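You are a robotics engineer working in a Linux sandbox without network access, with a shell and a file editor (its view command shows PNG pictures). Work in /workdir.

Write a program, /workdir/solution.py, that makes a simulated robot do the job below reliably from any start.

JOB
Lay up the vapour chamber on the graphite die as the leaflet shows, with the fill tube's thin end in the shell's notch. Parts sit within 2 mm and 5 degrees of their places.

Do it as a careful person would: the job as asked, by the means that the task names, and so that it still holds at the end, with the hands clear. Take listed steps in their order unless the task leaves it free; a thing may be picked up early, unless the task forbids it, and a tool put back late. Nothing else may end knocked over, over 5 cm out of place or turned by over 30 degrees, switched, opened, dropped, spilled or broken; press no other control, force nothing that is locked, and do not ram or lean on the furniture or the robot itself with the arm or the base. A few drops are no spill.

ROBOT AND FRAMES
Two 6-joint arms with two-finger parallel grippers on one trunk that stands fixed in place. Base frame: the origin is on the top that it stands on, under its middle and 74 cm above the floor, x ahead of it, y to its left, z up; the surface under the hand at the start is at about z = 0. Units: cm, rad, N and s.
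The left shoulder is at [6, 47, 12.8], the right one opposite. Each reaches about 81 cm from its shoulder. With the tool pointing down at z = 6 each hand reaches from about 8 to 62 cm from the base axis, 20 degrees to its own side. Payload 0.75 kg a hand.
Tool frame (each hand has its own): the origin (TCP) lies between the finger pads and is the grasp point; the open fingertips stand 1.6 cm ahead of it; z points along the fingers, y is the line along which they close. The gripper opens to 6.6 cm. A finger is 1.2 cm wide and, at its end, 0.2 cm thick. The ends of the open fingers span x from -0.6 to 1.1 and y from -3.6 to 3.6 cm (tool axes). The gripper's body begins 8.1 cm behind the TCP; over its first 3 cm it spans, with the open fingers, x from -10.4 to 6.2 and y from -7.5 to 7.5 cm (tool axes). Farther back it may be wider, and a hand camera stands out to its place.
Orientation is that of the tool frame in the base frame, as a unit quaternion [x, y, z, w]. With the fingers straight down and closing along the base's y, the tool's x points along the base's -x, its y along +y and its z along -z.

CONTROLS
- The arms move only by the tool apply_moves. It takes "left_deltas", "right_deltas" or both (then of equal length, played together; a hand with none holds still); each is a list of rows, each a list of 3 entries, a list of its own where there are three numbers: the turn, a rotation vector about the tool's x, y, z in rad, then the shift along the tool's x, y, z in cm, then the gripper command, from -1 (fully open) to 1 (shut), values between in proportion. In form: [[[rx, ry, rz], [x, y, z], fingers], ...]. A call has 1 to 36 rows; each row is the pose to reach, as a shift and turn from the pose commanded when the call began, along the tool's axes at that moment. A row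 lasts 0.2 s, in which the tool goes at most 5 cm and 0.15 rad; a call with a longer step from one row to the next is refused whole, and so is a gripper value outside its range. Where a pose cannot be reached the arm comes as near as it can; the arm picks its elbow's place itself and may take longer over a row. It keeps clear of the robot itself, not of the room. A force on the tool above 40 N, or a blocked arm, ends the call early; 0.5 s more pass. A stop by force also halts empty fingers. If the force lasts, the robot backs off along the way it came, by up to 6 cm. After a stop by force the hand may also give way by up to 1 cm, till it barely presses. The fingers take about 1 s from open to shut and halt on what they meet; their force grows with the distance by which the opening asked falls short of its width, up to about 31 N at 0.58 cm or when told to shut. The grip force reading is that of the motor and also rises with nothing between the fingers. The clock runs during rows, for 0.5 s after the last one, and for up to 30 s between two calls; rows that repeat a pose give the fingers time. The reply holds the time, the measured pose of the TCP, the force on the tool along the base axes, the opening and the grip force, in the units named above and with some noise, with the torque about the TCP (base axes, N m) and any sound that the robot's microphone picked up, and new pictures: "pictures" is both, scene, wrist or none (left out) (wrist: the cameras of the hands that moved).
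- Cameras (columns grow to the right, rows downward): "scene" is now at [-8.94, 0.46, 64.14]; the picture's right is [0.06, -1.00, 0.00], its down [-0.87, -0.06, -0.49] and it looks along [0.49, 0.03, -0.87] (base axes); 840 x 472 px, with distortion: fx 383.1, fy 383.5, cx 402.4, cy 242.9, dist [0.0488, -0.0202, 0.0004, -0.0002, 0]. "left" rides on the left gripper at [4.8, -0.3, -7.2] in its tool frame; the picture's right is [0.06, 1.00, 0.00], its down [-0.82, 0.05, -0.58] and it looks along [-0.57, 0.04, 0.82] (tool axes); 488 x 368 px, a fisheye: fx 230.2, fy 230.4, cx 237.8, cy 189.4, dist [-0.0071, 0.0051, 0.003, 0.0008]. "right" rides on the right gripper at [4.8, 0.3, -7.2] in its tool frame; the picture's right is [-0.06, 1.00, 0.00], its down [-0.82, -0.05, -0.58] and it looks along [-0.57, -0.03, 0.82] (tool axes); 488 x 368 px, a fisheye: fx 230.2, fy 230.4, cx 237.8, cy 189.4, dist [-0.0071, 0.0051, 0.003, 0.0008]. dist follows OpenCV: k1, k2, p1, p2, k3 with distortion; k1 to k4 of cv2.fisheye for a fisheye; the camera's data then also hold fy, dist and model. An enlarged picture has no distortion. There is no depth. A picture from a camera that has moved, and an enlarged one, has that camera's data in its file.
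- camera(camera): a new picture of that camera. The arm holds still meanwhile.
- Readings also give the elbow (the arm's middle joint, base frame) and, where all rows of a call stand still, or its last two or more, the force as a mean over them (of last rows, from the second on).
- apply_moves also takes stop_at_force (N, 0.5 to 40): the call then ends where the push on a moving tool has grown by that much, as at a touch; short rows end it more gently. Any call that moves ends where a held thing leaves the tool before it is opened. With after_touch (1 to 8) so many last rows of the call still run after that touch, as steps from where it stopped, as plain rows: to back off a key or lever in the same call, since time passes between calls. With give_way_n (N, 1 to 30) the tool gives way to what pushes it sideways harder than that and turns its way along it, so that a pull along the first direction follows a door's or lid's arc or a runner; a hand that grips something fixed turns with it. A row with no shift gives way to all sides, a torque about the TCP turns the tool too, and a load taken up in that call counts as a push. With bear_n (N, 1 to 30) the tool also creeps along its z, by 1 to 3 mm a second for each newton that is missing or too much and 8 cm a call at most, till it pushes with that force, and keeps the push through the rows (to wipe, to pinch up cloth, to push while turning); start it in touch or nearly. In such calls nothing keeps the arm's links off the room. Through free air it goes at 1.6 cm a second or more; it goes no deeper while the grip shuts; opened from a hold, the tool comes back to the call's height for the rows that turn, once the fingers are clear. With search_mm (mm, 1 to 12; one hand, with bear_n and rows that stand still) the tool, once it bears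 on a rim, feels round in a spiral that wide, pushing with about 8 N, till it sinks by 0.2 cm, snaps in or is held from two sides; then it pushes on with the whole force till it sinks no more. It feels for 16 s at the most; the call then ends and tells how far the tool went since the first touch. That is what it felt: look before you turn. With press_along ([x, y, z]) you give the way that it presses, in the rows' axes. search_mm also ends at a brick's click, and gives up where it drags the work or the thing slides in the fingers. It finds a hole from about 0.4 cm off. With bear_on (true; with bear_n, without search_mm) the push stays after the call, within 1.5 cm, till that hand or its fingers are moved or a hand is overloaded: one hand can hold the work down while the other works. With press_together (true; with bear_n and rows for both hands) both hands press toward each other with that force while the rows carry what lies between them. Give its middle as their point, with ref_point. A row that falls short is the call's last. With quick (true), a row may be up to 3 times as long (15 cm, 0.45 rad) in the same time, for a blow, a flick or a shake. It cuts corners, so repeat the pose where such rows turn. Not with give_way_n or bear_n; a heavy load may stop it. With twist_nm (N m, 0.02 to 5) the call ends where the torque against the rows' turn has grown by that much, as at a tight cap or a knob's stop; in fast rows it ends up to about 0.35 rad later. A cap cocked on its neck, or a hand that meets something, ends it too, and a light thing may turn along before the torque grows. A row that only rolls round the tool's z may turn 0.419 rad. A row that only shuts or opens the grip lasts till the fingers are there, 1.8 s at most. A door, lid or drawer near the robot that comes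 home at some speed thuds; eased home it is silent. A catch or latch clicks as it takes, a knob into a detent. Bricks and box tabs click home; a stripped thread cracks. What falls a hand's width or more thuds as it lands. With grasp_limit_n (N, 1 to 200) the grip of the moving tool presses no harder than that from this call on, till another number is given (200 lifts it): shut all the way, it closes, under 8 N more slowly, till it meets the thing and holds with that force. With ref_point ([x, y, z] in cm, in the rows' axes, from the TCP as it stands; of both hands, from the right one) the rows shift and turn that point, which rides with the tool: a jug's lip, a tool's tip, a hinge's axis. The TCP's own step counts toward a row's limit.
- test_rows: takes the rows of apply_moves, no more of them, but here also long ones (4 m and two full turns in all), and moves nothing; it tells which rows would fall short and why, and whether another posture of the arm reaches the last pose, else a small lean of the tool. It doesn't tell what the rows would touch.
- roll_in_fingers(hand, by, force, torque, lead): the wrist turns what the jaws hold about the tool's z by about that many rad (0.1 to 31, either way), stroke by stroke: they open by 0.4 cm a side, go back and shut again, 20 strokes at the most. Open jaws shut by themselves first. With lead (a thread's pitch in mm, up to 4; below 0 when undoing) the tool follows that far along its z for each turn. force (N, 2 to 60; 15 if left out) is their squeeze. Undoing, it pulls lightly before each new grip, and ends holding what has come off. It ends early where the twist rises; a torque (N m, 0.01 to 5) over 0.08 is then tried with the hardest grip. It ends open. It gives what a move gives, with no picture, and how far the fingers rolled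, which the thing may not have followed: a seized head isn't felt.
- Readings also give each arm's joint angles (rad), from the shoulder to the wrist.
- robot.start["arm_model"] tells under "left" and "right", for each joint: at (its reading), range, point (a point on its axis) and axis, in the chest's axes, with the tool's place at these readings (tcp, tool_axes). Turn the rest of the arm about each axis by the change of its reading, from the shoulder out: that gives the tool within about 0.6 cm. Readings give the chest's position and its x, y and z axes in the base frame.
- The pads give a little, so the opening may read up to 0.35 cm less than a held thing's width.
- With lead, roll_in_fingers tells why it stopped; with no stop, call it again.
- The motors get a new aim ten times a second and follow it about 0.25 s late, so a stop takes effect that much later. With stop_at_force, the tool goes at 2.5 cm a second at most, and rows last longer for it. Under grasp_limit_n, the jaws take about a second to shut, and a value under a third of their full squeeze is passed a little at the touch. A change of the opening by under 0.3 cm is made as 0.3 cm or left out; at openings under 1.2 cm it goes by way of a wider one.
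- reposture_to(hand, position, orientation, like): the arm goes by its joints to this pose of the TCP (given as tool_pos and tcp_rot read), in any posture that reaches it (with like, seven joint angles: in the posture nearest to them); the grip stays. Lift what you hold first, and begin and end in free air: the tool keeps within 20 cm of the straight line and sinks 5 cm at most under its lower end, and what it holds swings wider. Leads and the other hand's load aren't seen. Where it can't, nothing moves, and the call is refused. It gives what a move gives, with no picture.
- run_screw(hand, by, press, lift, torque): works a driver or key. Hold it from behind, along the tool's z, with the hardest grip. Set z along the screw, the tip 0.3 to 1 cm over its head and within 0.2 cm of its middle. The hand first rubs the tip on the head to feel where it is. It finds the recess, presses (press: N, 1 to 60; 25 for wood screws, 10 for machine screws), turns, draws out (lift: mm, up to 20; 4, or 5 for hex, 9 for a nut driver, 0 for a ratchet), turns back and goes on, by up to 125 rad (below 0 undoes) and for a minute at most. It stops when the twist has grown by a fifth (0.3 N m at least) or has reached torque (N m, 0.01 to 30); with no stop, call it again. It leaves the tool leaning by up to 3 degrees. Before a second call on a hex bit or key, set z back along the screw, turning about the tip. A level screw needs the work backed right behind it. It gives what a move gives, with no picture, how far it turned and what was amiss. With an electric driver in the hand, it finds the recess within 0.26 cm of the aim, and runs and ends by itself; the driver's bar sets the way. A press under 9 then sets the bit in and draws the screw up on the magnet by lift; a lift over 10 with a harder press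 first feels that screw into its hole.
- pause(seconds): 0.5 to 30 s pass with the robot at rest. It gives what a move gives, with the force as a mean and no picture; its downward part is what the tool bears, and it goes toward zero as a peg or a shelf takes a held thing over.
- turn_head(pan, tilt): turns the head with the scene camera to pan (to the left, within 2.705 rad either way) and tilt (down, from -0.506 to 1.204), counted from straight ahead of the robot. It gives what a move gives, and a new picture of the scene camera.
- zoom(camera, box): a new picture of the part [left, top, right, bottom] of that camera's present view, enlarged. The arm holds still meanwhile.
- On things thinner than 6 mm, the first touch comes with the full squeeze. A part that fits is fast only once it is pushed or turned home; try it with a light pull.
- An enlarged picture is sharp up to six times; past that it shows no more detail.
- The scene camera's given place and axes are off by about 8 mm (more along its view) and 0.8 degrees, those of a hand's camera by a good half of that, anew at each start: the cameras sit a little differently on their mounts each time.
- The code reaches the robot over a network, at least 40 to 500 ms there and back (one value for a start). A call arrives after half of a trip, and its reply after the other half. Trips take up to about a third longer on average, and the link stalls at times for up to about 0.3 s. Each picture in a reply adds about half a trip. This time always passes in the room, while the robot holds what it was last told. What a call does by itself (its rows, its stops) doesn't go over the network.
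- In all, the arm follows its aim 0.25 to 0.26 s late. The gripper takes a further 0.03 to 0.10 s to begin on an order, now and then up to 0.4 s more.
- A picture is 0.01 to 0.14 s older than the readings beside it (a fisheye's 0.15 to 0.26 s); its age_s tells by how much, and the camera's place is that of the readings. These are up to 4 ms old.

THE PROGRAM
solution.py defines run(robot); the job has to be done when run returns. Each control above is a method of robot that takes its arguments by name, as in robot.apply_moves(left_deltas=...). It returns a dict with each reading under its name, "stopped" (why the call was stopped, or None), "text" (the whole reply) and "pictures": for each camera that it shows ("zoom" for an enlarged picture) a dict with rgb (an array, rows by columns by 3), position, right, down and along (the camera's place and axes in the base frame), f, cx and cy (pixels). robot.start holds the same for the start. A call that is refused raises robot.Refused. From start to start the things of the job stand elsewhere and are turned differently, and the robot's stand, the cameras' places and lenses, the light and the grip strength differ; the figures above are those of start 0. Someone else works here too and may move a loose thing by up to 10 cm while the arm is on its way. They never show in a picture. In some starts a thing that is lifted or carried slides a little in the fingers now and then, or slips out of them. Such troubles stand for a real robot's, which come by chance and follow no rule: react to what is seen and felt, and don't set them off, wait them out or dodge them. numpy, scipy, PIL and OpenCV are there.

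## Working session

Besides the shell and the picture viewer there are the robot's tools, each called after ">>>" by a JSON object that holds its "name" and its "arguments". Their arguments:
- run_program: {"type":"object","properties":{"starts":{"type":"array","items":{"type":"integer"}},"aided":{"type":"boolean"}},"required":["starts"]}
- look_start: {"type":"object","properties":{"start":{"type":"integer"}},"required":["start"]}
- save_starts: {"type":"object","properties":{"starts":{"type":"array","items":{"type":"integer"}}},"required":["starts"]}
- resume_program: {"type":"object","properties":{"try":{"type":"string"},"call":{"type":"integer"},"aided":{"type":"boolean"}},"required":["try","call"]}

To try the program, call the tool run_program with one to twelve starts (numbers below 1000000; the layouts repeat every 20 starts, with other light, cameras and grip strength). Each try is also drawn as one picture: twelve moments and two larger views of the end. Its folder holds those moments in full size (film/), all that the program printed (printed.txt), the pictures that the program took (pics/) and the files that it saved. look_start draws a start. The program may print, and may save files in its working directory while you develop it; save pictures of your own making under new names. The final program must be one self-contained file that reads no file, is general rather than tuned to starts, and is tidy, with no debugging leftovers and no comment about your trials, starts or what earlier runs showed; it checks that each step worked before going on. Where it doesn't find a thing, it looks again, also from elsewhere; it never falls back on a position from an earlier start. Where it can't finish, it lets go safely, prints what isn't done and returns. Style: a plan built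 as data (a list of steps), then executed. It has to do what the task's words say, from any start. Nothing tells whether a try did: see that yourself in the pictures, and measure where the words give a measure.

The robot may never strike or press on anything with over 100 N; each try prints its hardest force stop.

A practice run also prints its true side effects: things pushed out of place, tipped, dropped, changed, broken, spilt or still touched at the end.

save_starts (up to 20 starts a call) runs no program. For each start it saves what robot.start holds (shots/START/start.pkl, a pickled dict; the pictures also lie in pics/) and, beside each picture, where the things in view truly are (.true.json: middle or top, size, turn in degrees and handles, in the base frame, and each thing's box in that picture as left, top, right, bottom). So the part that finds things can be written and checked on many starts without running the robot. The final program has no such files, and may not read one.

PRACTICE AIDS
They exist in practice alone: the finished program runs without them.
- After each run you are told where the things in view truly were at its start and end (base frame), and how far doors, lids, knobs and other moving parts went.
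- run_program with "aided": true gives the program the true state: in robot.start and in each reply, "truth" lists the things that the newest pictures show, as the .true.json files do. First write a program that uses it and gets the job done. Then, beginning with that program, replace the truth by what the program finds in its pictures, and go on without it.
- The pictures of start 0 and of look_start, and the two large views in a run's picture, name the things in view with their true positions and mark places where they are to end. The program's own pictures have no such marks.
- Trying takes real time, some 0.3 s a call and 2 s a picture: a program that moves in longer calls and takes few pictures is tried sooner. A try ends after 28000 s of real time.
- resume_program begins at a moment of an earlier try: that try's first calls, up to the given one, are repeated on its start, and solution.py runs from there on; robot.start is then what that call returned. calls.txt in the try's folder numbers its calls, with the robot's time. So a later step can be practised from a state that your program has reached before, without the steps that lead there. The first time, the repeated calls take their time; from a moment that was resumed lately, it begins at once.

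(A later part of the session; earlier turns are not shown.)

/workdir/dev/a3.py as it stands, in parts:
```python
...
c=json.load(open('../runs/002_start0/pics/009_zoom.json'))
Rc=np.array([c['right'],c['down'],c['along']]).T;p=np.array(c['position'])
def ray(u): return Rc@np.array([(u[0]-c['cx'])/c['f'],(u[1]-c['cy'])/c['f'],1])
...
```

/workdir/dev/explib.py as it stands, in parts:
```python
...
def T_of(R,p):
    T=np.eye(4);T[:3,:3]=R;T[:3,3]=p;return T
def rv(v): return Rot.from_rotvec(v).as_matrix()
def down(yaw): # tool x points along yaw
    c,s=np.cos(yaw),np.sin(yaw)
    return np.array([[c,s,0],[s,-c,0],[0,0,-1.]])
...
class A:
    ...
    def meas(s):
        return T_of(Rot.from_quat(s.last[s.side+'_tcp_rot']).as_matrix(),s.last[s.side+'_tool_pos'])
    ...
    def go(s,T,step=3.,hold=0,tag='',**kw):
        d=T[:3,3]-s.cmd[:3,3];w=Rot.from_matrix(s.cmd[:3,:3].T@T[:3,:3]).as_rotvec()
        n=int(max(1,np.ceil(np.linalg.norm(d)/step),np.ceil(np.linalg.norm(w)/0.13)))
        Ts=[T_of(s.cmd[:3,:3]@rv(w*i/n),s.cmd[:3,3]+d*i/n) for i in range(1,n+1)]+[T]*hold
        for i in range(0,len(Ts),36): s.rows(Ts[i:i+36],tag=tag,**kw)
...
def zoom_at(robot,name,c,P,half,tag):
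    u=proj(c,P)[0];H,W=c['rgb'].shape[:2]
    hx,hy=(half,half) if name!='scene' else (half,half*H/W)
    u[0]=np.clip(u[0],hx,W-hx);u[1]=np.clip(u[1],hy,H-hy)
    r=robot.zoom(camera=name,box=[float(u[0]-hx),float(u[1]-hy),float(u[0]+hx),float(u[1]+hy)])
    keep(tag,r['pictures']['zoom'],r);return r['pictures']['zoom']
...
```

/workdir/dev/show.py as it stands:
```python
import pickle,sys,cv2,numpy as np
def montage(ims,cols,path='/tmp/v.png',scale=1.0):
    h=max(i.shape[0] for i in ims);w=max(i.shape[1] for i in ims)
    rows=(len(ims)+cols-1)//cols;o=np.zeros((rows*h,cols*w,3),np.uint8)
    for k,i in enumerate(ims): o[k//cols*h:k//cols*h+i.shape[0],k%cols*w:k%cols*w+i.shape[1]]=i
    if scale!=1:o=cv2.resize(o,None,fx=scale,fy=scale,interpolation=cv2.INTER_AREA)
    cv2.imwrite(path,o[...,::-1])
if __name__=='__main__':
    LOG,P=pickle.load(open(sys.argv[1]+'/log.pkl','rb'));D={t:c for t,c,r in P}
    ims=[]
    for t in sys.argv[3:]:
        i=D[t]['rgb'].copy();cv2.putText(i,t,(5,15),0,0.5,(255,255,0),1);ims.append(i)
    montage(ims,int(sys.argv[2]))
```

View /tmp/v.png

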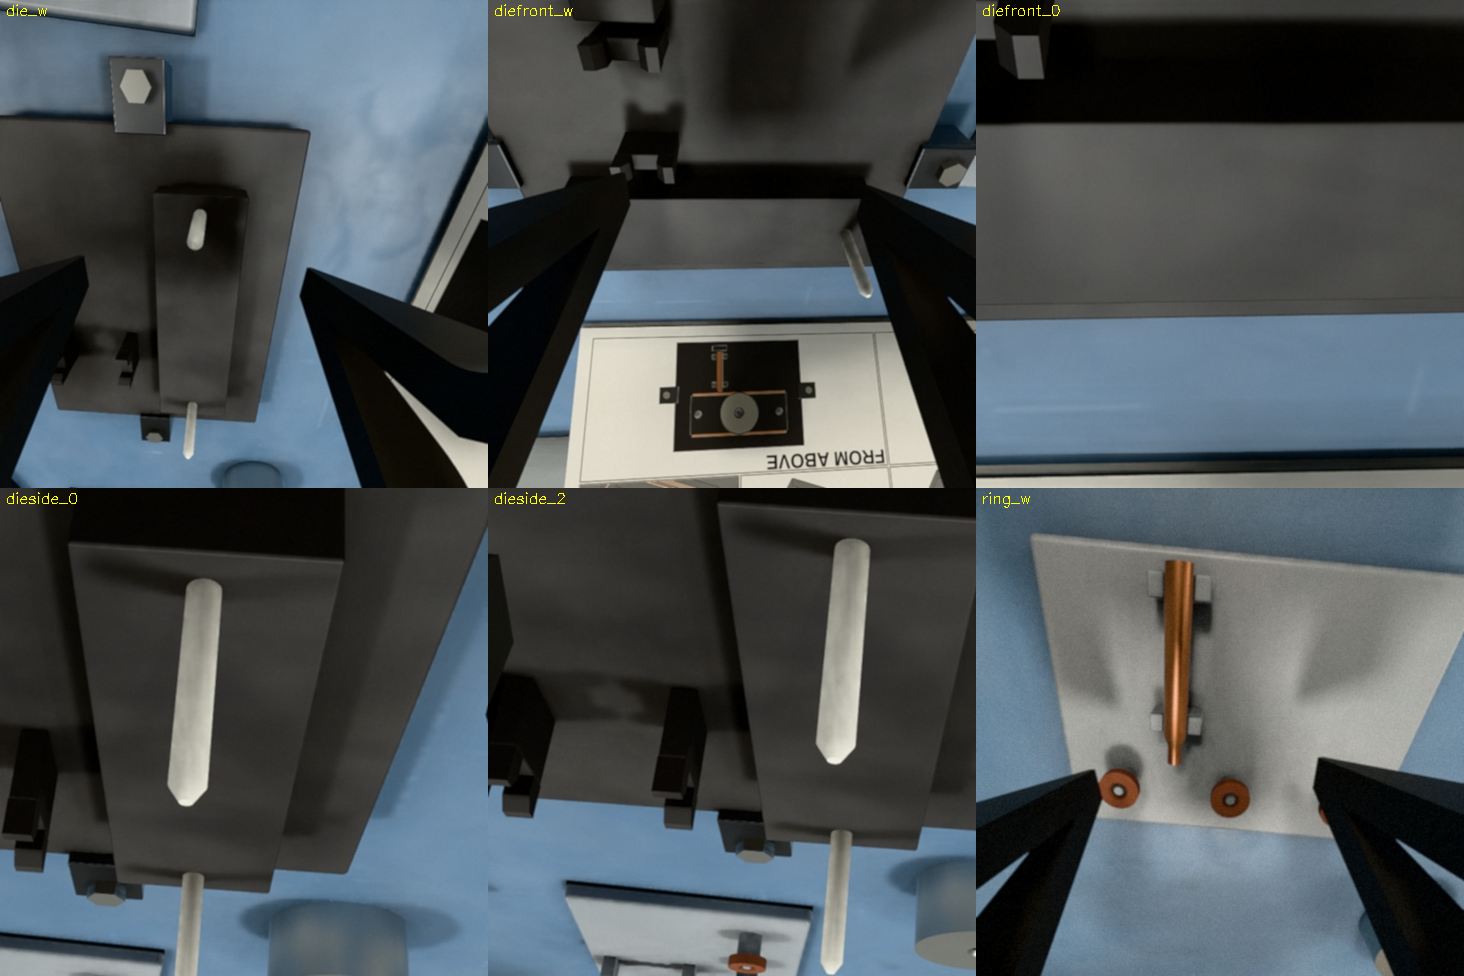

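```bash
cd /workdir/dev && cat > p0_head.py <<'EOF'
"""Lays up the vapour chamber on the graphite die, in the order of the leaflet.

Every part is located by fitting its edges in the camera pictures. The hand camera measures
where the hand truly is and how the part lies in the fingers; the arm is corrected until the
part stands over its place, and the result is checked before the next step. Units: cm, rad, N.
"""
import cv2
import numpy as np
from scipy.spatial import ConvexHull
from scipy.spatial.transform import Rotation

UP = np.array([0.0, 0.0, 1.0])


# ---------------------------------------------------------------- geometry

def turn(vector):
    return Rotation.from_rotvec(vector).as_matrix()


def turn_of(matrix):
    return Rotation.from_matrix(matrix).as_rotvec()


def pose(position=(0, 0, 0), rotation=None):
    result = np.eye(4)
    result[:3, 3] = position
    if rotation is not None:
        result[:3, :3] = rotation
    return result


def flat(x, y, z, yaw):
    return pose((x, y, z), turn(UP * yaw))


def inverse(frame):
    return pose(-frame[:3, :3].T @ frame[:3, 3], frame[:3, :3].T)


def apply(frame, points):
    return np.asarray(points, float) @ frame[:3, :3].T + frame[:3, 3]


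def nudge(frame, step):
    """The frame shifted by step[:3] and turned about its origin by step[3:], in outer axes."""
    return pose(frame[:3, 3] + step[:3], turn(step[3:]) @ frame[:3, :3])


def gap(frame, other):
    """The step that nudges other onto frame."""
    return np.r_[frame[:3, 3] - other[:3, 3], turn_of(frame[:3, :3] @ other[:3, :3].T)]


def lifted(frame, height):
    return pose(frame[:3, 3] + UP * height, frame[:3, :3])


def yaw_of(frame):
    return np.arctan2(frame[1, 0], frame[0, 0])


def tilt_of(frame):
    return np.arccos(np.clip(frame[2, 2], -1, 1))


def wrap(angle, period=2 * np.pi):
    return (angle + period / 2) % period - period / 2


def norm(vector, axis=None):
    return np.linalg.norm(vector, axis=axis)


def unit(vectors):
    return vectors / (np.linalg.norm(vectors, axis=-1, keepdims=True) + 1e-12)


def spread(shift, rise, tilt, yaw):
    """Standard deviations of a pose, as a step."""
    return np.array([shift, shift, rise, tilt, tilt, yaw], float)

EOF
cat > p1_shape.py <<'EOF'

# ---------------------------------------------------------------- shapes

class Shape:
    """A rigid thing: points on its edges, round flanks, and convex solids that hide edges."""

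    PITCH = 0.06

    def __init__(self):
        self.points, self.tangents = np.zeros((0, 3)), np.zeros((0, 3))
        self.flanks, self.solids = [], []

    def add(self, points, tangents):
        self.points = np.vstack([self.points, points])
        self.tangents = np.vstack([self.tangents, np.broadcast_to(tangents, points.shape)])

    @classmethod
    def along(cls, start, end):
        count = max(2, int(norm(end - start) / cls.PITCH + 0.37))
        return start + np.outer((np.arange(count) + 0.5) / count, end - start)

    def path(self, *corners):
        corners = np.array(corners, float)
        for start, end in zip(corners, corners[1:]):
            self.add(self.along(start, end), unit(end - start))

    def rectangle(self, xs, ys, z):
        self.path(*[(xs[i], ys[j], z) for i, j in ((0, 0), (1, 0), (1, 1), (0, 1), (0, 0))])

    @staticmethod
    def spokes(axis, count):
        first = unit(np.cross(axis, [1.0, 0.0, 0.0]))
        angles = np.arange(count) * 2 * np.pi / count
        return np.outer(np.cos(angles), first) + np.outer(np.sin(angles), np.cross(axis, first))

    def circle(self, centre, radius, axis=UP):
        spokes = self.spokes(axis, max(16, int(2 * np.pi * radius / self.PITCH)))
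        self.add(np.asarray(centre) + radius * spokes, np.cross(axis, spokes))

    def solid(self, corners, bores=()):
        """A convex solid; bores are upright holes (x, y, radius) through it."""
        corners = np.array(corners, float)
        planes = np.unique(ConvexHull(corners).equations.round(6), axis=0)
        self.solids.append((planes, bores, corners))

    def box(self, xs, ys, zs, bores=(), foot=True, edges=True):
        self.solid([(x, y, z) for x in xs for y in ys for z in zs], bores)
        if edges:
            for z in zs[0 if foot else 1:]:
                self.rectangle(xs, ys, z)
            for x in xs:
                for y in ys:
                    self.path((x, y, zs[0]), (x, y, zs[1]))

    def lathe(self, origin, profile, rims, axis=UP, bores=()):
        """A convex turned solid from (height, radius) pairs; rims tells which show an edge."""
        axis = np.asarray(axis, float)
        rings = [(np.asarray(origin) + axis * height, radius) for height, radius in profile]
        self.solid(np.vstack([c + r * self.spokes(axis, 12) for c, r in rings]), bores)
        self.flanks += list(zip(rings, rings[1:]))
        for index in rims:
            self.circle(*rings[index], axis)

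    def edges(self, eye):
        """Edge points and tangents, with the outlines of the round flanks as seen from eye."""
        points, tangents = [self.points], [self.tangents]
        for (start, r0), (end, r1) in self.flanks:
            axis, length = unit(end - start), norm(end - start)
            height = (eye - start) @ axis
            toward = eye - start - axis * height
            cosine = (r0 + (r1 - r0) * height / length) / (norm(toward) + 1e-9)
            if abs(cosine) < 0.9:
                for sine in np.array([-1, 1]) * np.sqrt(1 - cosine ** 2):
                    spoke = cosine * unit(toward) + sine * np.cross(axis, unit(toward))
                    a, b = start + r0 * spoke, end + r1 * spoke
                    points.append(self.along(a, b))
                    tangents.append(np.broadcast_to(unit(b - a), points[-1].shape))
        return np.vstack(points), np.vstack(tangents)

    def hides(self, points, eye, margin):
        """Which points are hidden from eye by the solids, grown by margin."""
        hidden = np.zeros(len(points), bool)
        rays = eye - points
        for planes, bores, _ in self.solids:
            slope = rays @ planes[:, :3].T
            slope[np.abs(slope) < 1e-9] = 1e-9
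            cut = (margin - planes[:, 3] - points @ planes[:, :3].T) / slope
            enter = np.where(slope < 0, cut, 0).max(axis=1).clip(0)
            leave = np.where(slope > 0, cut, 1).min(axis=1).clip(None, 1)
            hit = enter < leave
            for x, y, radius in bores:
                ends = [points[:, :2] + rays[:, :2] * t[:, None] - (x, y) for t in (enter, leave)]
                hit &= np.maximum(norm(ends[0], 1), norm(ends[1], 1)) > radius - margin
            hidden |= hit
        return hidden

    def corners(self):
        return np.vstack([corners for _, _, corners in self.solids])

EOF
cat > p3_vision.py <<'EOF'

# ---------------------------------------------------------------- edge fitting

class Body:
    """Something with a pose in the world: a part, a fixture, a finger or a camera."""

    def __init__(self, name, shape=None, frame=None):
        self.name, self.shape, self.frame = name, shape, frame

    @property
    def position(self):
        return self.frame[:3, 3]


class View:
    """One picture, with the lens that took it and the body of its camera."""

    WAYS = 8

    def __init__(self, picture, camera):
        self.camera, self.rgb = camera, picture["rgb"]
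        self.height, self.width = self.rgb.shape[:2]
        self.focal = np.array([picture["f"], picture.get("fy", picture["f"])])
        self.centre = np.array([picture["cx"], picture["cy"]])
        self.fisheye = picture.get("model") == "fisheye"
        self.dist = picture.get("dist")
        self.tone = cv2.GaussianBlur(np.sqrt(self.rgb.astype(np.float32) + 8), (0, 0), 0.7)
        self.levels = {}

    @staticmethod
    def stated_frame(picture):
        axes = np.array([picture["right"], picture["down"], picture["along"]]).T
        return pose(picture["position"], Rotation.from_matrix(axes).as_matrix())

    def lens(self, local):
        """Pixels of points given in the camera's axes."""
        side, depth = local[..., :2], local[..., 2:]
        if self.fisheye:
            radius = norm(side, -1)[..., None] + 1e-9
            angle = np.arctan2(radius, depth)
            plane = side * angle * np.polyval([*self.dist[::-1], 1], angle ** 2) / radius
        else:
            plane = side / np.maximum(depth, 1e-3)
            if self.dist is not None:
                k1, k2, p1, p2, k3 = self.dist
                square = (plane ** 2).sum(axis=-1, keepdims=True).clip(0, 3)
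                skew = 2 * (plane @ [p2, p1])[..., None] * plane + square * [p2, p1]
                plane = plane * np.polyval([k3, k2, k1, 1], square) + skew
        return plane * self.focal + self.centre

    def pixels(self, points):
        return self.lens(apply(inverse(self.camera.frame), points))

    def inside(self, pixels, border=4):
        within = ((pixels > border) & (pixels < (self.width - border, self.height - border)))
        lit = norm((pixels - self.centre) / self.focal, -1) < (1.05 if self.fisheye else 9)
        return within.all(axis=-1) & lit

    def sample(self, pixels, image=None):
        pixels = pixels.astype(np.float32)
        return cv2.remap(self.tone if image is None else image, pixels[..., 0], pixels[..., 1],
                         cv2.INTER_LINEAR, borderMode=cv2.BORDER_REPLICATE)

    def edge_maps(self, blur):
        """For each direction of an edge's normal, how near an edge of that direction is."""
        if 0 not in self.levels:
            self.levels[0] = directed_edges(self.tone, self.WAYS)
        if blur not in self.levels:
            brush = cv2.getStructuringElement(cv2.MORPH_ELLIPSE, (int(blur) | 1,) * 2)
            self.levels[blur] = np.array([cv2.GaussianBlur(cv2.dilate(m, brush), (0, 0), blur / 2)
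                                          for m in self.levels[0]])
        return self.levels[blur]


def directed_edges(tone, ways):
    gx, gy = (cv2.Sobel(tone, cv2.CV_32F, *order, scale=1 / 8) for order in ((1, 0), (0, 1)))
    xx, xy, yy = (cv2.blur(p.mean(axis=2), (3, 3)) for p in (gx * gx, gx * gy, gy * gy))
    power = np.hypot(xx - yy, 2 * xy)
    strength = np.sqrt(power)
    strength = (strength / (strength + 0.25)) ** 2
    doubled = np.arctan2(2 * xy, xx - yy)
    return np.array([strength * np.cos(doubled - 2 * np.pi * k / ways).clip(0) ** 2
                     for k in range(ways)], np.float32)


class Trace:
    """The edges of one body that one view should show."""

    SPACING = 3.0

    def __init__(self, view, body, others):
        self.view, self.body = view, body
        eye = view.camera.position
        points, tangents = body.shape.edges(apply(inverse(body.frame), eye))
        self.points, self.tangents = points, tangents
        pixels, normals, stretch = self.project()
        count = np.floor(np.cumsum(stretch * Shape.PITCH / self.SPACING))
        keep = np.flatnonzero((np.diff(count, prepend=-1) > 0) & view.inside(pixels))
        for other in [body] + [o for o in others if o is not body]:
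            back = inverse(other.frame)
            seen = ~other.shape.hides(apply(back @ body.frame, points[keep]), apply(back, eye),
                                      -0.012 if other is body else other.shape.halo)
            keep = keep[seen]
        self.points, self.tangents = points[keep], tangents[keep]
        self.targets = self.weights = self.misses = None

    def project(self):
        """Pixels, their edge normals, and the pixels per centimetre along the edge."""
        frame = inverse(self.view.camera.frame) @ self.body.frame
        pixels = self.view.lens(apply(frame, self.points))
        ahead = (self.view.lens(apply(frame, self.points + 1e-3 * self.tangents)) - pixels) / 1e-3
        return pixels, unit(ahead)[:, ::-1] * [1, -1], norm(ahead, 1)

    def slopes(self, normals):
        """How each point moves along its normal with a step of the body or of the camera."""
        points = apply(self.body.frame, self.points)
        pixels = self.view.pixels(points)
        shift = np.stack([((self.view.pixels(points + 1e-4 * e) - pixels) * normals).sum(axis=1)
                          for e in np.eye(3)], axis=1) / 1e-4
        camera = self.view.camera
        return {self.body: np.c_[shift, np.cross(points - self.body.position, shift)],
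                camera: -np.c_[shift, np.cross(points - camera.position, shift)]}

    def match(self, reach):
        """Finds the picture's edge nearest to each point, within reach pixels."""
        pixels, normals, _ = self.project()
        offsets = np.arange(-np.ceil(reach) - 2, np.ceil(reach) + 2.1, 0.5)
        lines = pixels[:, None] + offsets[:, None] * normals[:, None]
        sideways = normals[:, None, ::-1] * [1, -1]
        strips = [self.view.sample(lines + k * sideways) for k in (-1.2, 0, 1.2)]
        strip = sum(strips) / 3
        across = np.sqrt(((strip[:, 3:] - strip[:, :-3]) ** 2).mean(axis=2)) / 1.5
        askew = np.sqrt(((strips[2] - strips[0]) ** 2).mean(axis=2))[:, 2:-2] / 2.4
        before, peak, after = across[:, :-2], across[:, 1:-1], across[:, 2:]
        where = (offsets[2:-3] + 0.25
                 + 0.25 * (before - after) / np.minimum(before - 2 * peak + after, -1e-6))
        clear = (peak >= before) & (peak > after) & (askew[:, :-1] < 0.8 * peak)
        trust = np.where(clear, (peak / (peak + 0.12)) ** 2 * (peak > 0.06), 0)
        best = (trust * np.exp(-(where / reach) ** 2)).argmax(axis=1)
        rows = np.arange(len(best))
        self.misses = np.where(trust[rows, best] > 0, where[rows, best], 99).clip(-99, 99)
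        self.weights = trust[rows, best] * (np.abs(self.misses) < reach + 1)
        self.targets = pixels + self.misses[:, None] * normals

    def support(self, within=1.2):
        """The summed trust of the points that lie on an edge of the picture."""
        return float((self.weights * np.exp(-(self.misses / within) ** 2 / 2)).sum())


def traces_of(views, bodies, others):
    traces = [Trace(view, body, others) for view in views for body in bodies]
    return [trace for trace in traces if len(trace.points) > 2]


def refine(traces, priors, reaches=(3, 2, 1.5, 1.5)):
    """Moves the bodies in priors, {body: (frame, spread)}, until the traces lie on edges.

    Returns the covariance of their steps, in the order of priors.
    """
    slots = {body: slice(6 * i, 6 * i + 6) for i, body in enumerate(priors)}
    stiffness = np.concatenate([1 / sigma ** 2 for _, sigma in priors.values()])
    for reach in reaches:
        for trace in traces:
            trace.match(reach)
        for _ in range(3):
            matrix = np.diag(stiffness)
            pull = stiffness * np.concatenate([gap(frame, body.frame)
                                               for body, (frame, _) in priors.items()])
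            for trace in traces:
                pixels, normals, _ = trace.project()
                trace.misses = ((trace.targets - pixels) * normals).sum(axis=1)
                weights = trace.weights / (1 + (trace.misses / (0.35 * reach)) ** 2) ** 2
                slopes = np.zeros((len(pixels), len(pull)))
                for body, block in trace.slopes(normals).items():
                    if body in slots:
                        slopes[:, slots[body]] = block
                matrix += (slopes.T * weights) @ slopes
                pull += slopes.T @ (weights * trace.misses)
            step = np.linalg.solve(matrix, pull)
            for body, slot in slots.items():
                body.frame = nudge(body.frame, step[slot])
    return np.linalg.inv(matrix)


def search(traces, body, sigma, count=500):
    """Moves body (a thing or a camera) to the best edge match within about twice sigma."""
    random = np.random.default_rng(0)
    total = sum(len(trace.points) for trace in traces)
    stride = max(1, total // 250)
    stiffness, jobs = np.zeros((6, 6)), []
    for trace in traces:
        _, normals, _ = trace.project()
        slopes = trace.slopes(normals)[body]
        stiffness += slopes.T @ slopes / total
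        ways = np.round(np.arctan2(normals[:, 1], normals[:, 0]) / np.pi * View.WAYS)
        jobs.append((trace.view, apply(trace.body.frame, trace.points[::stride]),
                     ways[::stride].astype(int) % View.WAYS))

    def scores(steps, blur):
        turns, result = turn(steps[:, 3:]), 0
        for view, points, ways in jobs:
            if view.camera is body:
                moved = (points - body.position - steps[:, None, :3]) @ turns
            else:
                moved = (points - body.position) @ turns.transpose(0, 2, 1) + steps[:, None, :3]
            u, v = view.pixels(moved + body.position).round().astype(int).transpose(2, 0, 1)
            maps = view.edge_maps(blur)
            result += maps[ways, v.clip(0, view.height - 1), u.clip(0, view.width - 1)].sum(axis=1)
        return result * stride / total - 0.003 * ((steps / sigma) ** 2).sum(axis=1)

    scatter = np.sqrt(np.diag(stiffness) @ sigma ** 2)
    steps = np.vstack([np.zeros(6), random.normal(size=(3 * count, 6)) * sigma])
    for blur in [b for b in (24, 12, 6) if b < scatter] + [3, 1.5]:
        jitter = np.linalg.cholesky(np.linalg.inv(stiffness * (2 / blur) ** 2
                                                  + np.diag((2.5 / sigma) ** 2)))
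        for _ in range(3):
            best = steps[np.argsort(-scores(steps, blur))[:count // 20]]
            offspring = np.repeat(best, 19, axis=0)
            steps = np.vstack([best, offspring + random.normal(size=offspring.shape) @ jitter.T])
    body.frame = nudge(body.frame, steps[scores(steps, 1.5).argmax()])


def agreement(traces):
    """The share of the traced edges that the pictures bear out."""
    count = sum(len(trace.points) for trace in traces)
    return sum(trace.support() for trace in traces) / count if count else 0.0

EOF
sed -i 's/        self.flanks, self.solids = \[\], \[\]/        self.flanks, self.solids = [], []\n        self.halo = halo/; s/    def __init__(self):\n        self.points/XX/' p1_shape.py
python3 - <<'EOF'
s=open('p1_shape.py').read()
s=s.replace("    def __init__(self):\n","    def __init__(self, halo=-0.012):\n")
open('p1_shape.py','w').write(s)
EOF
cat > pshapes.py <<'EOF'
G0=dict(bx=8.5,by0=-9.2,by1=4.1,bh=1.5,px=6.2,py=1.9,ph=3.0,pinx=5.4,pinr=.25,pint=6.6,pinc=.4,pinr2=.1,
 fx=2.6,fw=1.0,fy1=-3.6,fy2=-7.2,ft=.25,fh=4.2,fs=3.45,fi=.45,fi2=.68,fm=3.85,sy0=-8.6,sy1=-8.0,sh=3.85,cx0=8.2,cx1=10.5,cy=-2.55,cw=1.0,ch=1.9,ox=9.6,orad=.55,oh=2.3,
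 L=6.2,W=2.6,H=1.0,cl=4.6,cwid=2.2,cf=.3,hx=5.4,hr=.3,hc=.4,postx=2.7,postr=.22,postt=1.2,postc=.2,postr2=.12,nx=2.6,nw=.3,nz=.5,
 wl=4.45,ww=2.0,wh=.2,wr=.3,wx=2.7, sl=6.2,sw=2.6,st=.25,sr=.3,sr2=.3,sx=5.4,sx2=2.7,
 rr=.8,rh=.4,ri=.3,rc=.4,tr=.4,tr2=.25,ty0=-2.85,ty1=1.7,ty2=2.1,ty3=2.85,
 kl=6.4,kw=2.3,kh=1.5,kx=5.4,kr=.3,kc=.4,kp=.4,kt=3.0,kpc=.3,kp2=.2,gr=2.5,gh=2.6,gi=.45,gc=.6,
 rbx=7.2,rby=12.5,rbh=.6,pbx=7.0,pby=5.0,pbh=.6)
class O:
    def __init__(s,d): s.__dict__.update(d)
def shapes(G):
    g=O(G);S={}
    s=S['die']=Shape()
    s.box((-g.bx,g.bx),(g.by0,g.by1),(0,g.bh));s.box((-g.px,g.px),(-g.py,g.py),(g.bh,g.ph))
    for k in(-1,1):
        s.lathe((k*g.pinx,0,0),[(g.ph,g.pinr),(g.pint-g.pinc,g.pinr),(g.pint,g.pinr2)],[0,2])
        s.box(sorted((k*g.cx0,k*g.cx1)),(g.cy-g.cw,g.cy+g.cw),(g.bh,g.ch),foot=False)
        s.box(sorted((k*g.bx,k*g.cx1)),(g.cy-g.cw,g.cy+g.cw),(0,g.bh),edges=False)
        s.path(*[(k*g.ox+g.orad*np.sin(a),g.cy+g.orad*np.cos(a),g.oh) for a in np.arange(7)*np.pi/3])
    for y in(g.fy1,g.fy2):
        ys=(y-g.ft,y+g.ft)
        s.box((g.fx-g.fw,g.fx+g.fw),ys,(g.bh,g.fs),edges=False);s.rectangle((g.fx-g.fi,g.fx+g.fi),ys,g.fs)
        for k in(-1,1):
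            s.solid([(g.fx+k*x,yy,z) for yy in ys for x,z in((g.fi,g.fs),(g.fi,g.fm),(g.fi2,g.fh),(g.fw,g.fh),(g.fw,g.fs))])
            s.rectangle((g.fx+k*g.fi2,g.fx+k*g.fw),ys,g.fh)
            for yy in ys: s.path((g.fx+k*g.fw,yy,g.bh),(g.fx+k*g.fw,yy,g.fh));s.path((g.fx+k*g.fi,yy,g.fs),(g.fx+k*g.fi,yy,g.fm),(g.fx+k*g.fi2,yy,g.fh))
    s.box((g.fx-g.fw,g.fx+g.fw),(g.sy0,g.sy1),(g.bh,g.sh),foot=False)
    s=S['shell']=Shape()
    s.box((-g.L,g.L),(-g.W,g.W),(0,g.cf),bores=[(k*g.hx,0,g.hr) for k in(-1,1)],edges=False)
    for k in(-1,1):
        s.box(sorted((k*g.cl,k*g.L)),(-g.W,g.W),(0,g.H),bores=[(k*g.hx,0,g.hc)],edges=False)
        s.box((-g.L,g.L),sorted((k*g.cwid,k*g.W)),(0,g.H),edges=False)
        s.circle((k*g.hx,0,g.H),g.hc);s.circle((k*g.hx,0,.1),g.hr)
        for j in(-1,1): s.path((k*g.L,j*g.W,0),(k*g.L,j*g.W,g.H))
    s.rectangle((-g.L,g.L),(-g.W,g.W),0);s.rectangle((-g.L,g.L),(-g.W,g.W),g.H)
    s.rectangle((-g.cl,g.cl),(-g.cwid,g.cwid),g.H);s.rectangle((-g.cl,g.cl),(-g.cwid,g.cwid),g.cf)
    for k in(-1,1): s.path((g.nx+k*g.nw,-g.cwid,g.H),(g.nx+k*g.nw,-g.W,g.H),(g.nx+k*g.nw,-g.W,g.nz))
    s.path((g.nx-g.nw,-g.W,g.nz),(g.nx+g.nw,-g.W,g.nz))
    for k in(-1,0,1): s.lathe((k*g.postx,0,0),[(g.cf,g.postr),(g.postt-g.postc,g.postr),(g.postt,g.postr2)],[0,2])
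    def plate(l,w,h,holes):
        s=Shape();s.box((-l,l),(-w,w),(0,h),bores=holes)
        for x,y,r in holes:
            s.circle((x,y,0),r);s.circle((x,y,h),r)
        return s
    S['wick']=plate(g.wl,g.ww,g.wh,[(k*g.wx,0,g.wr) for k in(-1,0,1)])
    S['sheet']=plate(g.sl,g.sw,g.st,[(k*g.sx2,0,g.sr2) for k in(-1,0,1)]+[(k*g.sx,0,g.sr) for k in(-1,1)])
    s=S['ring']=Shape();s.lathe((0,0,0),[(0,g.rr),(g.rh,g.rr)],[0,1],bores=[(0,0,g.rc)]);s.circle((0,0,g.rh),g.rc);s.circle((0,0,g.rh-(g.rc-g.ri)),g.ri)
    s=S['tube']=Shape();s.lathe((0,0,0),[(g.ty0,g.tr),(g.ty1,g.tr),(g.ty2,g.tr2)],[0],axis=(0,1,0));s.lathe((0,0,0),[(g.ty2,g.tr2),(g.ty3,g.tr2)],[1],axis=(0,1,0))
    s=S['block']=Shape();s.box((-g.kl,g.kl),(-g.kw,g.kw),(0,g.kh),bores=[(k*g.kx,0,g.kc) for k in(-1,1)])
    for k in(-1,1): s.circle((k*g.kx,0,g.kh),g.kc);s.circle((k*g.kx,0,g.kh-(g.kc-g.kr)),g.kr)
    s.lathe((0,0,0),[(g.kh,g.kp),(g.kt-g.kpc,g.kp),(g.kt,g.kp2)],[0,2])
    s=S['weight']=Shape();s.lathe((0,0,0),[(0,g.gr),(g.gh,g.gr)],[0,1],bores=[(0,0,g.gc)]);s.circle((0,0,g.gh),g.gc);s.circle((0,0,g.gh-(g.gc-g.gi)),g.gi)
    s=S['ribbed']=Shape();s.box((-g.rbx,g.rbx),(-g.rby,g.rby),(0,g.rbh))
    s=S['pegged']=Shape();s.box((-g.pbx,g.pbx),(-g.pby,g.pby),(0,g.pbh))
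    return S
EOF
cat > dv.py <<'EOF'
import pickle,sys,time,os
D=os.path.dirname(os.path.abspath(__file__))
for f in('p0_head.py','p1_shape.py','p3_vision.py'): exec(open(D+'/'+f).read())
np.set_printoptions(precision=3,suppress=True,linewidth=170)
from show import montage
def overlay(view,traces,label='',k=1):
    im=cv2.resize(view.rgb,None,fx=k,fy=k,interpolation=cv2.INTER_CUBIC).copy()
    for t in traces:
        if t.view is not view: continue
        px=(t.project()[0]+.5)*k-.5
        for i,p in enumerate(px):
            ok=t.misses is not None and abs(t.misses[i])<1.2 and t.weights[i]>0
            cv2.circle(im,tuple(int(x) for x in (p*4).round()),3,(0,255,0) if ok else (255,0,0),-1,cv2.LINE_AA,2)
    cv2.putText(im,label,(5,15),0,0.5,(255,255,0),1)
    return im
EOF
cat > cal.py <<'EOF'
from dv import *
exec(open('pshapes.py').read())
LOG,P=pickle.load(open('../runs/004_start0/log.pkl','rb'))
S=shapes(G0);r=np.radians
B=[Body('die',S['die'],flat(24.7,5,0,r(-90.2))),Body('shell',S['shell'],flat(4,25.1,1.8,r(-94))),Body('wick',S['wick'],flat(12.4,24.5,1.8,r(-94))),Body('sheet',S['sheet'],flat(20.9,23.9,1.8,r(-94))),
 Body('ring',S['ring'],flat(21.2,-19,1.8,0)),Body('ring',S['ring'],flat(20.8,-23.5,1.8,0)),Body('ring',S['ring'],flat(20.3,-27.9,1.8,0)),Body('tube',S['tube'],flat(16.3,-25.3,2.2,r(-95))),
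 Body('block',S['block'],flat(5.6,-12.6,0,r(106))),Body('weight',S['weight'],flat(30.2,-12.5,0,0)),Body('ribbed',S['ribbed'],flat(12.4,24.5,0,r(-94))),Body('pegged',S['pegged'],flat(18.2,-23.2,0,r(-95)))]
cams={};V={};stated={}
for t,c,_ in P:
    key='scene' if t=='scene' or t.startswith('s_') else t.split('_')[0]
    if key not in cams: cams[key]=Body(key,None,View.stated_frame(c));stated[key]=cams[key].frame
    V[t]=View(c,cams[key])
t0=time.time()
sc=cams['scene'];tr=traces_of([V['scene']],B[1:],B);search(tr,sc,spread(.8,.8,.014,.014));refine(traces_of([V['scene']],B[1:],B),{sc:(stated['scene'],spread(.8,.8,.014,.014))})
print('scene',gap(sc.frame,stated['scene']),time.time()-t0)
sv=[V[t] for t in V if t.startswith('s_')]
search(traces_of([V['s_die']],B[:1],B),B[0],spread(.8,.01,.001,.02))
for b in B:
    search(traces_of(sv,[b],B),b,spread(.15,.01,.001,.01))
pri={b:(b.frame,spread(.1 if b.name!='die' else 1,.005,.0005,.02)) for b in B};pri[sc]=(stated['scene'],spread(.8,.8,.014,.014))
tr=traces_of(sv,B,B);refine(tr,pri,(5,3,2,2));print('scene',gap(sc.frame,stated['scene']),time.time()-t0)
for b in B: print(b.name,b.position,np.degrees(yaw_of(b.frame)).round(1),round(agreement([t for t in tr if t.body is b]),2))
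for k,c in cams.items():
    if k=='scene':continue
    t0=time.time()
    search(traces_of([V[k]],B,B),c,spread(.7,.7,.05,.05));tr=traces_of([V[k]],B,B);refine(tr,{c:(stated[k],spread(.7,.7,.05,.05))});a=agreement(tr)
    vs=[V[t] for t in V if t.startswith(k+'_')]
    search(traces_of(vs,B,B),c,spread(.1,.1,.007,.007))
    tr=traces_of(vs,B,B);refine(tr,{c:(stated[k],spread(.7,.7,.05,.05))},(5,3,2,2));g=gap(c.frame,stated[k])
    print(k,g[:3],np.degrees(g[3:]),round(a,2),round(agreement(tr),2),round(time.time()-t0,1))
pickle.dump(([(b.name,b.frame) for b in B],{k:c.frame for k,c in cams.items()}),open('cal0.pkl','wb'))
ims=[]
for t in ['die_w','dieside_2','shell_w','shellside_1','ringside_0','block_w']:
    tr=traces_of([V[t]],B,B);[x.match(2) for x in tr];ims.append(overlay(V[t],tr,t))
montage(ims,3)
EOF
python3 cal.py
```

```text
scene [ 0.051 -0.095 -0.23   0.    -0.007  0.003] 0.37654781341552734
scene [ 0.134 -0.048 -0.275 -0.001 -0.006  0.002] 2.618511915206909
die [25.116  4.934  0.011] -89.9 0.58
shell [ 3.812 24.931  1.797] -94.0 0.53
wick [12.335 24.431  1.795] -94.0 0.56
sheet [20.807 23.827  1.802] -94.0 0.57
ring [ 21.113 -19.046   1.802] 0.2 0.75
ring [ 20.695 -23.521   1.802] 0.3 0.74
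ring [ 20.28  -27.997   1.796] -0.1 0.74
tube [ 16.272 -25.404   2.208] -95.2 0.71
block [  5.53  -12.69    0.006] 106.3 0.76
weight [ 30.13  -12.538   0.   ] 0.0 0.69
ribbed [12.343 24.462  0.005] -94.0 0.67
pegged [ 18.175 -23.273  -0.002] -95.2 0.52
shell [1.111 0.724 0.589] [ 4.894  1.242 -0.666] 0.4 0.48 0.9
wick [0.867 0.844 0.381] [ 3.821  1.95  -0.751] 0.4 0.44 0.9
sheet [0.668 0.738 0.285] [ 3.149  2.592 -0.628] 0.49 0.5 0.8
shellside [0.938 0.769 0.259] [ 4.245 -0.832  0.379] 0.39 0.36 0.9
die [ 1.406  0.981 -0.101] [ 2.701  3.926 -1.174] 0.51 0.52 0.8
dieside [ 0.927  0.761 -0.595] [ 0.477  2.791 -2.051] 0.47 0.43 1.0
diefront [ 0.64   1.039 -0.395] [ 3.867  1.444 -0.373] 0.49 0.36 0.9
ring [ 0.472 -0.523 -0.284] [-2.355 -1.182  2.381] 0.46 0.48 0.9
ringside [0.217 0.163 0.105] [-1.592  0.002  2.474] 0.52 0.46 1.0
weight [ 0.271 -0.459 -0.257] [-2.071 -1.44   2.249] 0.6 0.56 0.8
block [ 0.713  0.002 -0.092] [-1.334 -1.353  2.313] 0.4 0.54 0.8
```

View /tmp/v.png

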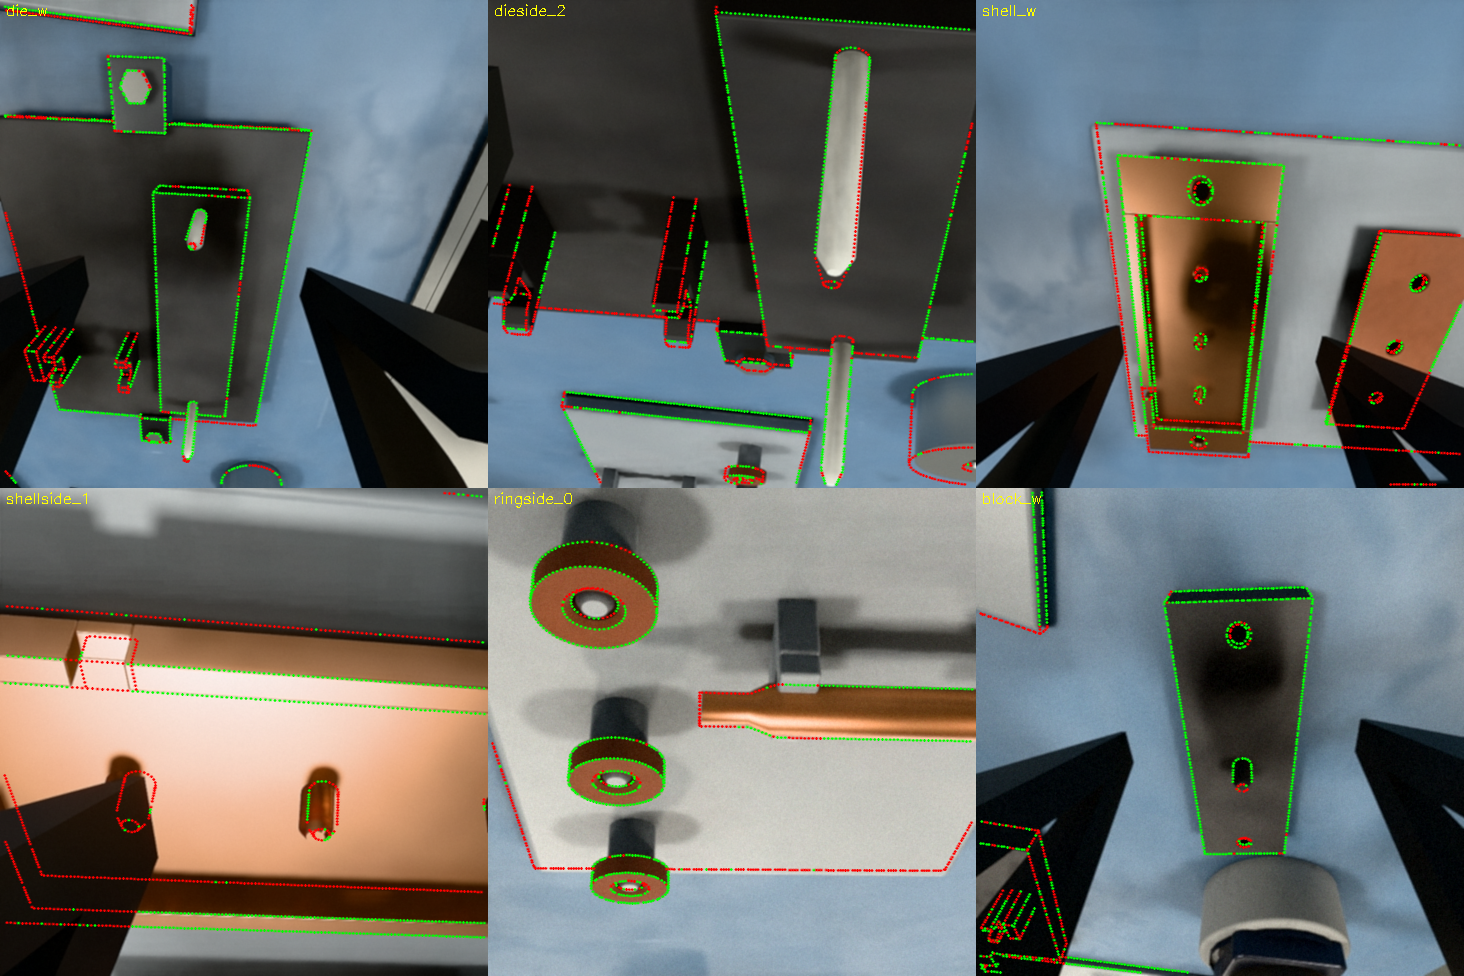

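```bash
cd /workdir/dev && cat > cal2.py <<'EOF'
from dv import *
exec(open('pshapes.py').read())
def bundle(V,B,cams,G,free,campri,bodypri,rounds,sigG=0.08,fmask=True):
    Gp=dict(G)
    for reach in rounds:
        S=shapes(G);dS={k:shapes({**G,k:G[k]+1e-5}) for k in free}
        for b in B:b.shape=S[b.name]
        nodes=list(cams.values())+B;slot={n:slice(6*i,6*i+6) for i,n in enumerate(nodes)};n0=6*len(nodes);N=n0+len(free)
        pri={**campri,**bodypri}
        stiff=np.r_[np.concatenate([1/pri[n][1]**2 for n in nodes]),[1/(sigG if k not in FIX else 1e-4)**2 for k in free]]
        A=np.diag(stiff);b_=stiff*np.r_[np.concatenate([gap(pri[n][0],n.frame) for n in nodes]),[FIX.get(k,Gp[k])-G[k] for k in free]]
        tr=traces_of(V,B,B)
        for t in tr:
            t.match(reach);px,nm,_=t.project();w=t.weights/(1+(t.misses/(0.4*reach))**2)**2
            if fmask and t.view.camera.name!='scene':
                d=apply(inverse(t.view.camera.frame)@t.body.frame,t.points);a=d[:,:2]/d[:,2:]
                w=w*~((abs(a[:,0])>0.27-0.02*a[:,1])&(a[:,1]>-0.2+0.45*(abs(a[:,0])-0.35)))
            J=np.zeros((len(px),N));sl=t.slopes(nm)
            for n,bl in sl.items():J[:,slot[n]]=bl
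            eye=apply(inverse(t.body.frame),t.view.camera.position);full=t.body.shape.edges(eye)[0]
            from scipy.spatial import cKDTree
            idx=cKDTree(full).query(t.points)[1];g=sl[t.body][:,:3]@t.body.frame[:3,:3]
            for i,k in enumerate(free):
                f2=dS[k][t.body.name].edges(eye)[0]
                if f2.shape==full.shape:
                    dd=(f2[idx]-full[idx])/1e-5
                    if abs(dd).max()<50: J[:,n0+i]=(dd*g).sum(1)
            m=np.where(w>0,t.misses,0);A+=(J.T*w)@J;b_+=J.T@(w*m)
        C=np.linalg.inv(A);d=C@b_
        for n in nodes:n.frame=nudge(n.frame,d[slot[n]])
        for i,k in enumerate(free):G[k]+=d[n0+i]
        print(reach,round(agreement(tr),3),end='; ',flush=True)
    print();print(' '.join('%s=%.3f(%.0f)'%(k,G[k],1000*np.sqrt(C[n0+i,n0+i])) for i,k in enumerate(free)))
FIX=dict(L=6.2,sl=6.2)
if __name__=='__main__':
    LOG,P=pickle.load(open('../runs/004_start0/log.pkl','rb'));bs,cs=pickle.load(open('cal0.pkl','rb'))
    G=dict(G0);G.update(postx=2.8,wx=2.8,sx2=2.8,pint=6.5,nx=2.65,fx=2.65,nw=.33,postr=.25,postr2=.14)
    B=[Body(n,None,f) for n,f in bs];cams={k:Body(k,None,f) for k,f in cs.items()};V={}
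    for t,c,_ in P:
        key='scene' if t=='scene' or t.startswith('s_') else t.split('_')[0]
        if 'model' not in c: V[t]=View(c,cams[key])
    bundle(list(V.values()),B,cams,G,list(G),{c:(c.frame,spread(1,1,.03,.03)) for c in cams.values()},{b:(b.frame,spread(.3,.002 if abs(b.position[2])<.1 else .05,.0002,.02)) for b in B},[6,6,6,5,5,4,4,3,3,3,2,2,2,2])
    for b in B: print(b.name,b.position)
    pickle.dump(([(b.name,b.frame) for b in B],{k:c.frame for k,c in cams.items()},G),open('cal1.pkl','wb'))
    ims=[]
    for t in ['diefront_1','dieside_2','shellside_0','shellside_1','ringside_0','shell_1']:
        tr=traces_of([V[t]],B,B);[x.match(2) for x in tr];ims.append(overlay(V[t],tr,t))
    montage(ims,3)
EOF
time python3 cal2.py
cat > e4.py <<'EOF'
def main(robot):
    L=A(robot,'left');R=A(robot,'right')
    L.go(T_of(down(np.pi),[30,25,20]));R.go(T_of(down(np.pi),[30,-30,20]))
    R.go(T_of(down(np.pi),[34,-30,8]))
    for g in (-1,-0.55,-0.2,0.5,0.75,1):
        R.rows([R.cmd]*6,[g]*6,pictures='wrist');c=R.last['pictures']['right'];keep('f%g'%g,c,R.last);w=R.last['right_gripper_width'];print(g,w,R.last['right_gripper_force'])
        M=R.meas()
        zoom_at(robot,'right',c,M[:3,3]+M[:3,2]*1.2,110,'f%g_w'%g)
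        for k in((-1,1) if w>2 else (0,)): zoom_at(robot,'right',c,M[:3,3]+M[:3,2]*1.2+M[:3,1]*k*w/2,42,'f%g_%d'%(g,k))
    R.rows([R.cmd]*6,[-0.55]*6)
    for yaw in (np.pi,np.pi*.75,np.pi/2,np.pi*1.5):
        R.go(T_of(down(yaw)@rv([0,0.5,0]) if yaw==np.pi else down(yaw),[36,-12,14]),hold=2,pictures='scene');c=R.last['pictures']['scene'];M=R.meas()
        zoom_at(robot,'scene',c,M[:3,3]-M[:3,2]*4,110,'side%.0f'%np.degrees(yaw))
EOF
cat explib.py e4.py > ../solution.py
```

```text
6 0.476; 6 0.537; 6 0.556; 5 0.565; 5 0.569; 4 0.577; 4 0.581; 3 0.584; 3 0.581; 3 0.582; 2 0.583; 2 0.583; 2 0.583; 2 0.583; 
bx=8.471(4) by0=-9.158(6) by1=4.172(3) bh=1.677(6) px=6.203(3) py=1.878(1) ph=3.313(6) pinx=5.394(3) pinr=0.259(1) pint=6.737(9) pinc=0.247(12) pinr2=0.095(4) fx=2.604(4) fw=0.987(2) fy1=-3.587(3) fy2=-7.204(6) ft=0.289(2) fh=4.336(9) fs=3.431(9) fi=0.436(3) fi2=0.699(3) fm=3.945(16) sy0=-8.498(47) sy1=-8.002(11) sh=4.026(41) cx0=8.127(5) cx1=10.437(5) cy=-2.491(3) cw=0.971(3) ch=2.073(8) ox=9.591(5) orad=0.564(3) oh=2.529(7) L=6.200(0) W=2.578(1) H=0.938(4) cl=4.605(1) cwid=2.191(1) cf=0.303(5) hx=5.403(2) hr=0.299(4) hc=0.391(2) postx=2.804(2) postr=0.249(1) postt=1.184(7) postc=0.172(15) postr2=0.128(3) nx=2.581(5) nw=0.307(5) nz=0.352(8) wl=4.427(2) ww=1.992(1) wh=0.001(3) wr=0.329(1) wx=2.789(3) sl=6.200(0) sw=2.640(2) st=0.001(4) sr=0.290(2) sr2=0.348(1) sx=5.382(3) sx2=2.757(3) rr=0.788(1) rh=0.406(2) ri=0.298(1) rc=0.375(2) tr=0.394(1) tr2=0.241(2) ty0=-2.868(40) ty1=1.791(41) ty2=2.099(41) ty3=2.783(40) kl=6.370(4) kw=2.287(2) kh=1.614(11) kx=5.382(4) kr=0.299(3) kc=0.399(2) kp=0.394(3) kt=3.004(14) kpc=0.315(31) kp2=0.204(5) gr=2.498(3) gh=2.539(10) gi=0.458(2) gc=0.610(2) rbx=7.168(2) rby=12.433(4) rbh=0.768(6) pbx=7.017(5) pby=4.946(3) pbh=0.647(3)
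die [24.928  4.905  0.013]
shell [ 3.857 24.891  1.798]
wick [12.36  24.373  1.947]
sheet [20.832 23.756  1.866]
ring [ 21.124 -19.023   1.756]
ring [ 20.701 -23.507   1.778]
ring [ 20.29  -27.944   1.787]
tube [ 16.341 -25.376   2.168]
block [  5.537 -12.641   0.006]
weight [ 30.161 -12.53   -0.001]
ribbed [12.321 24.334  0.004]
pegged [ 18.143 -23.184  -0.003]
real	1m12.646s
user	1m50.519s
sys	0m0.507s
```

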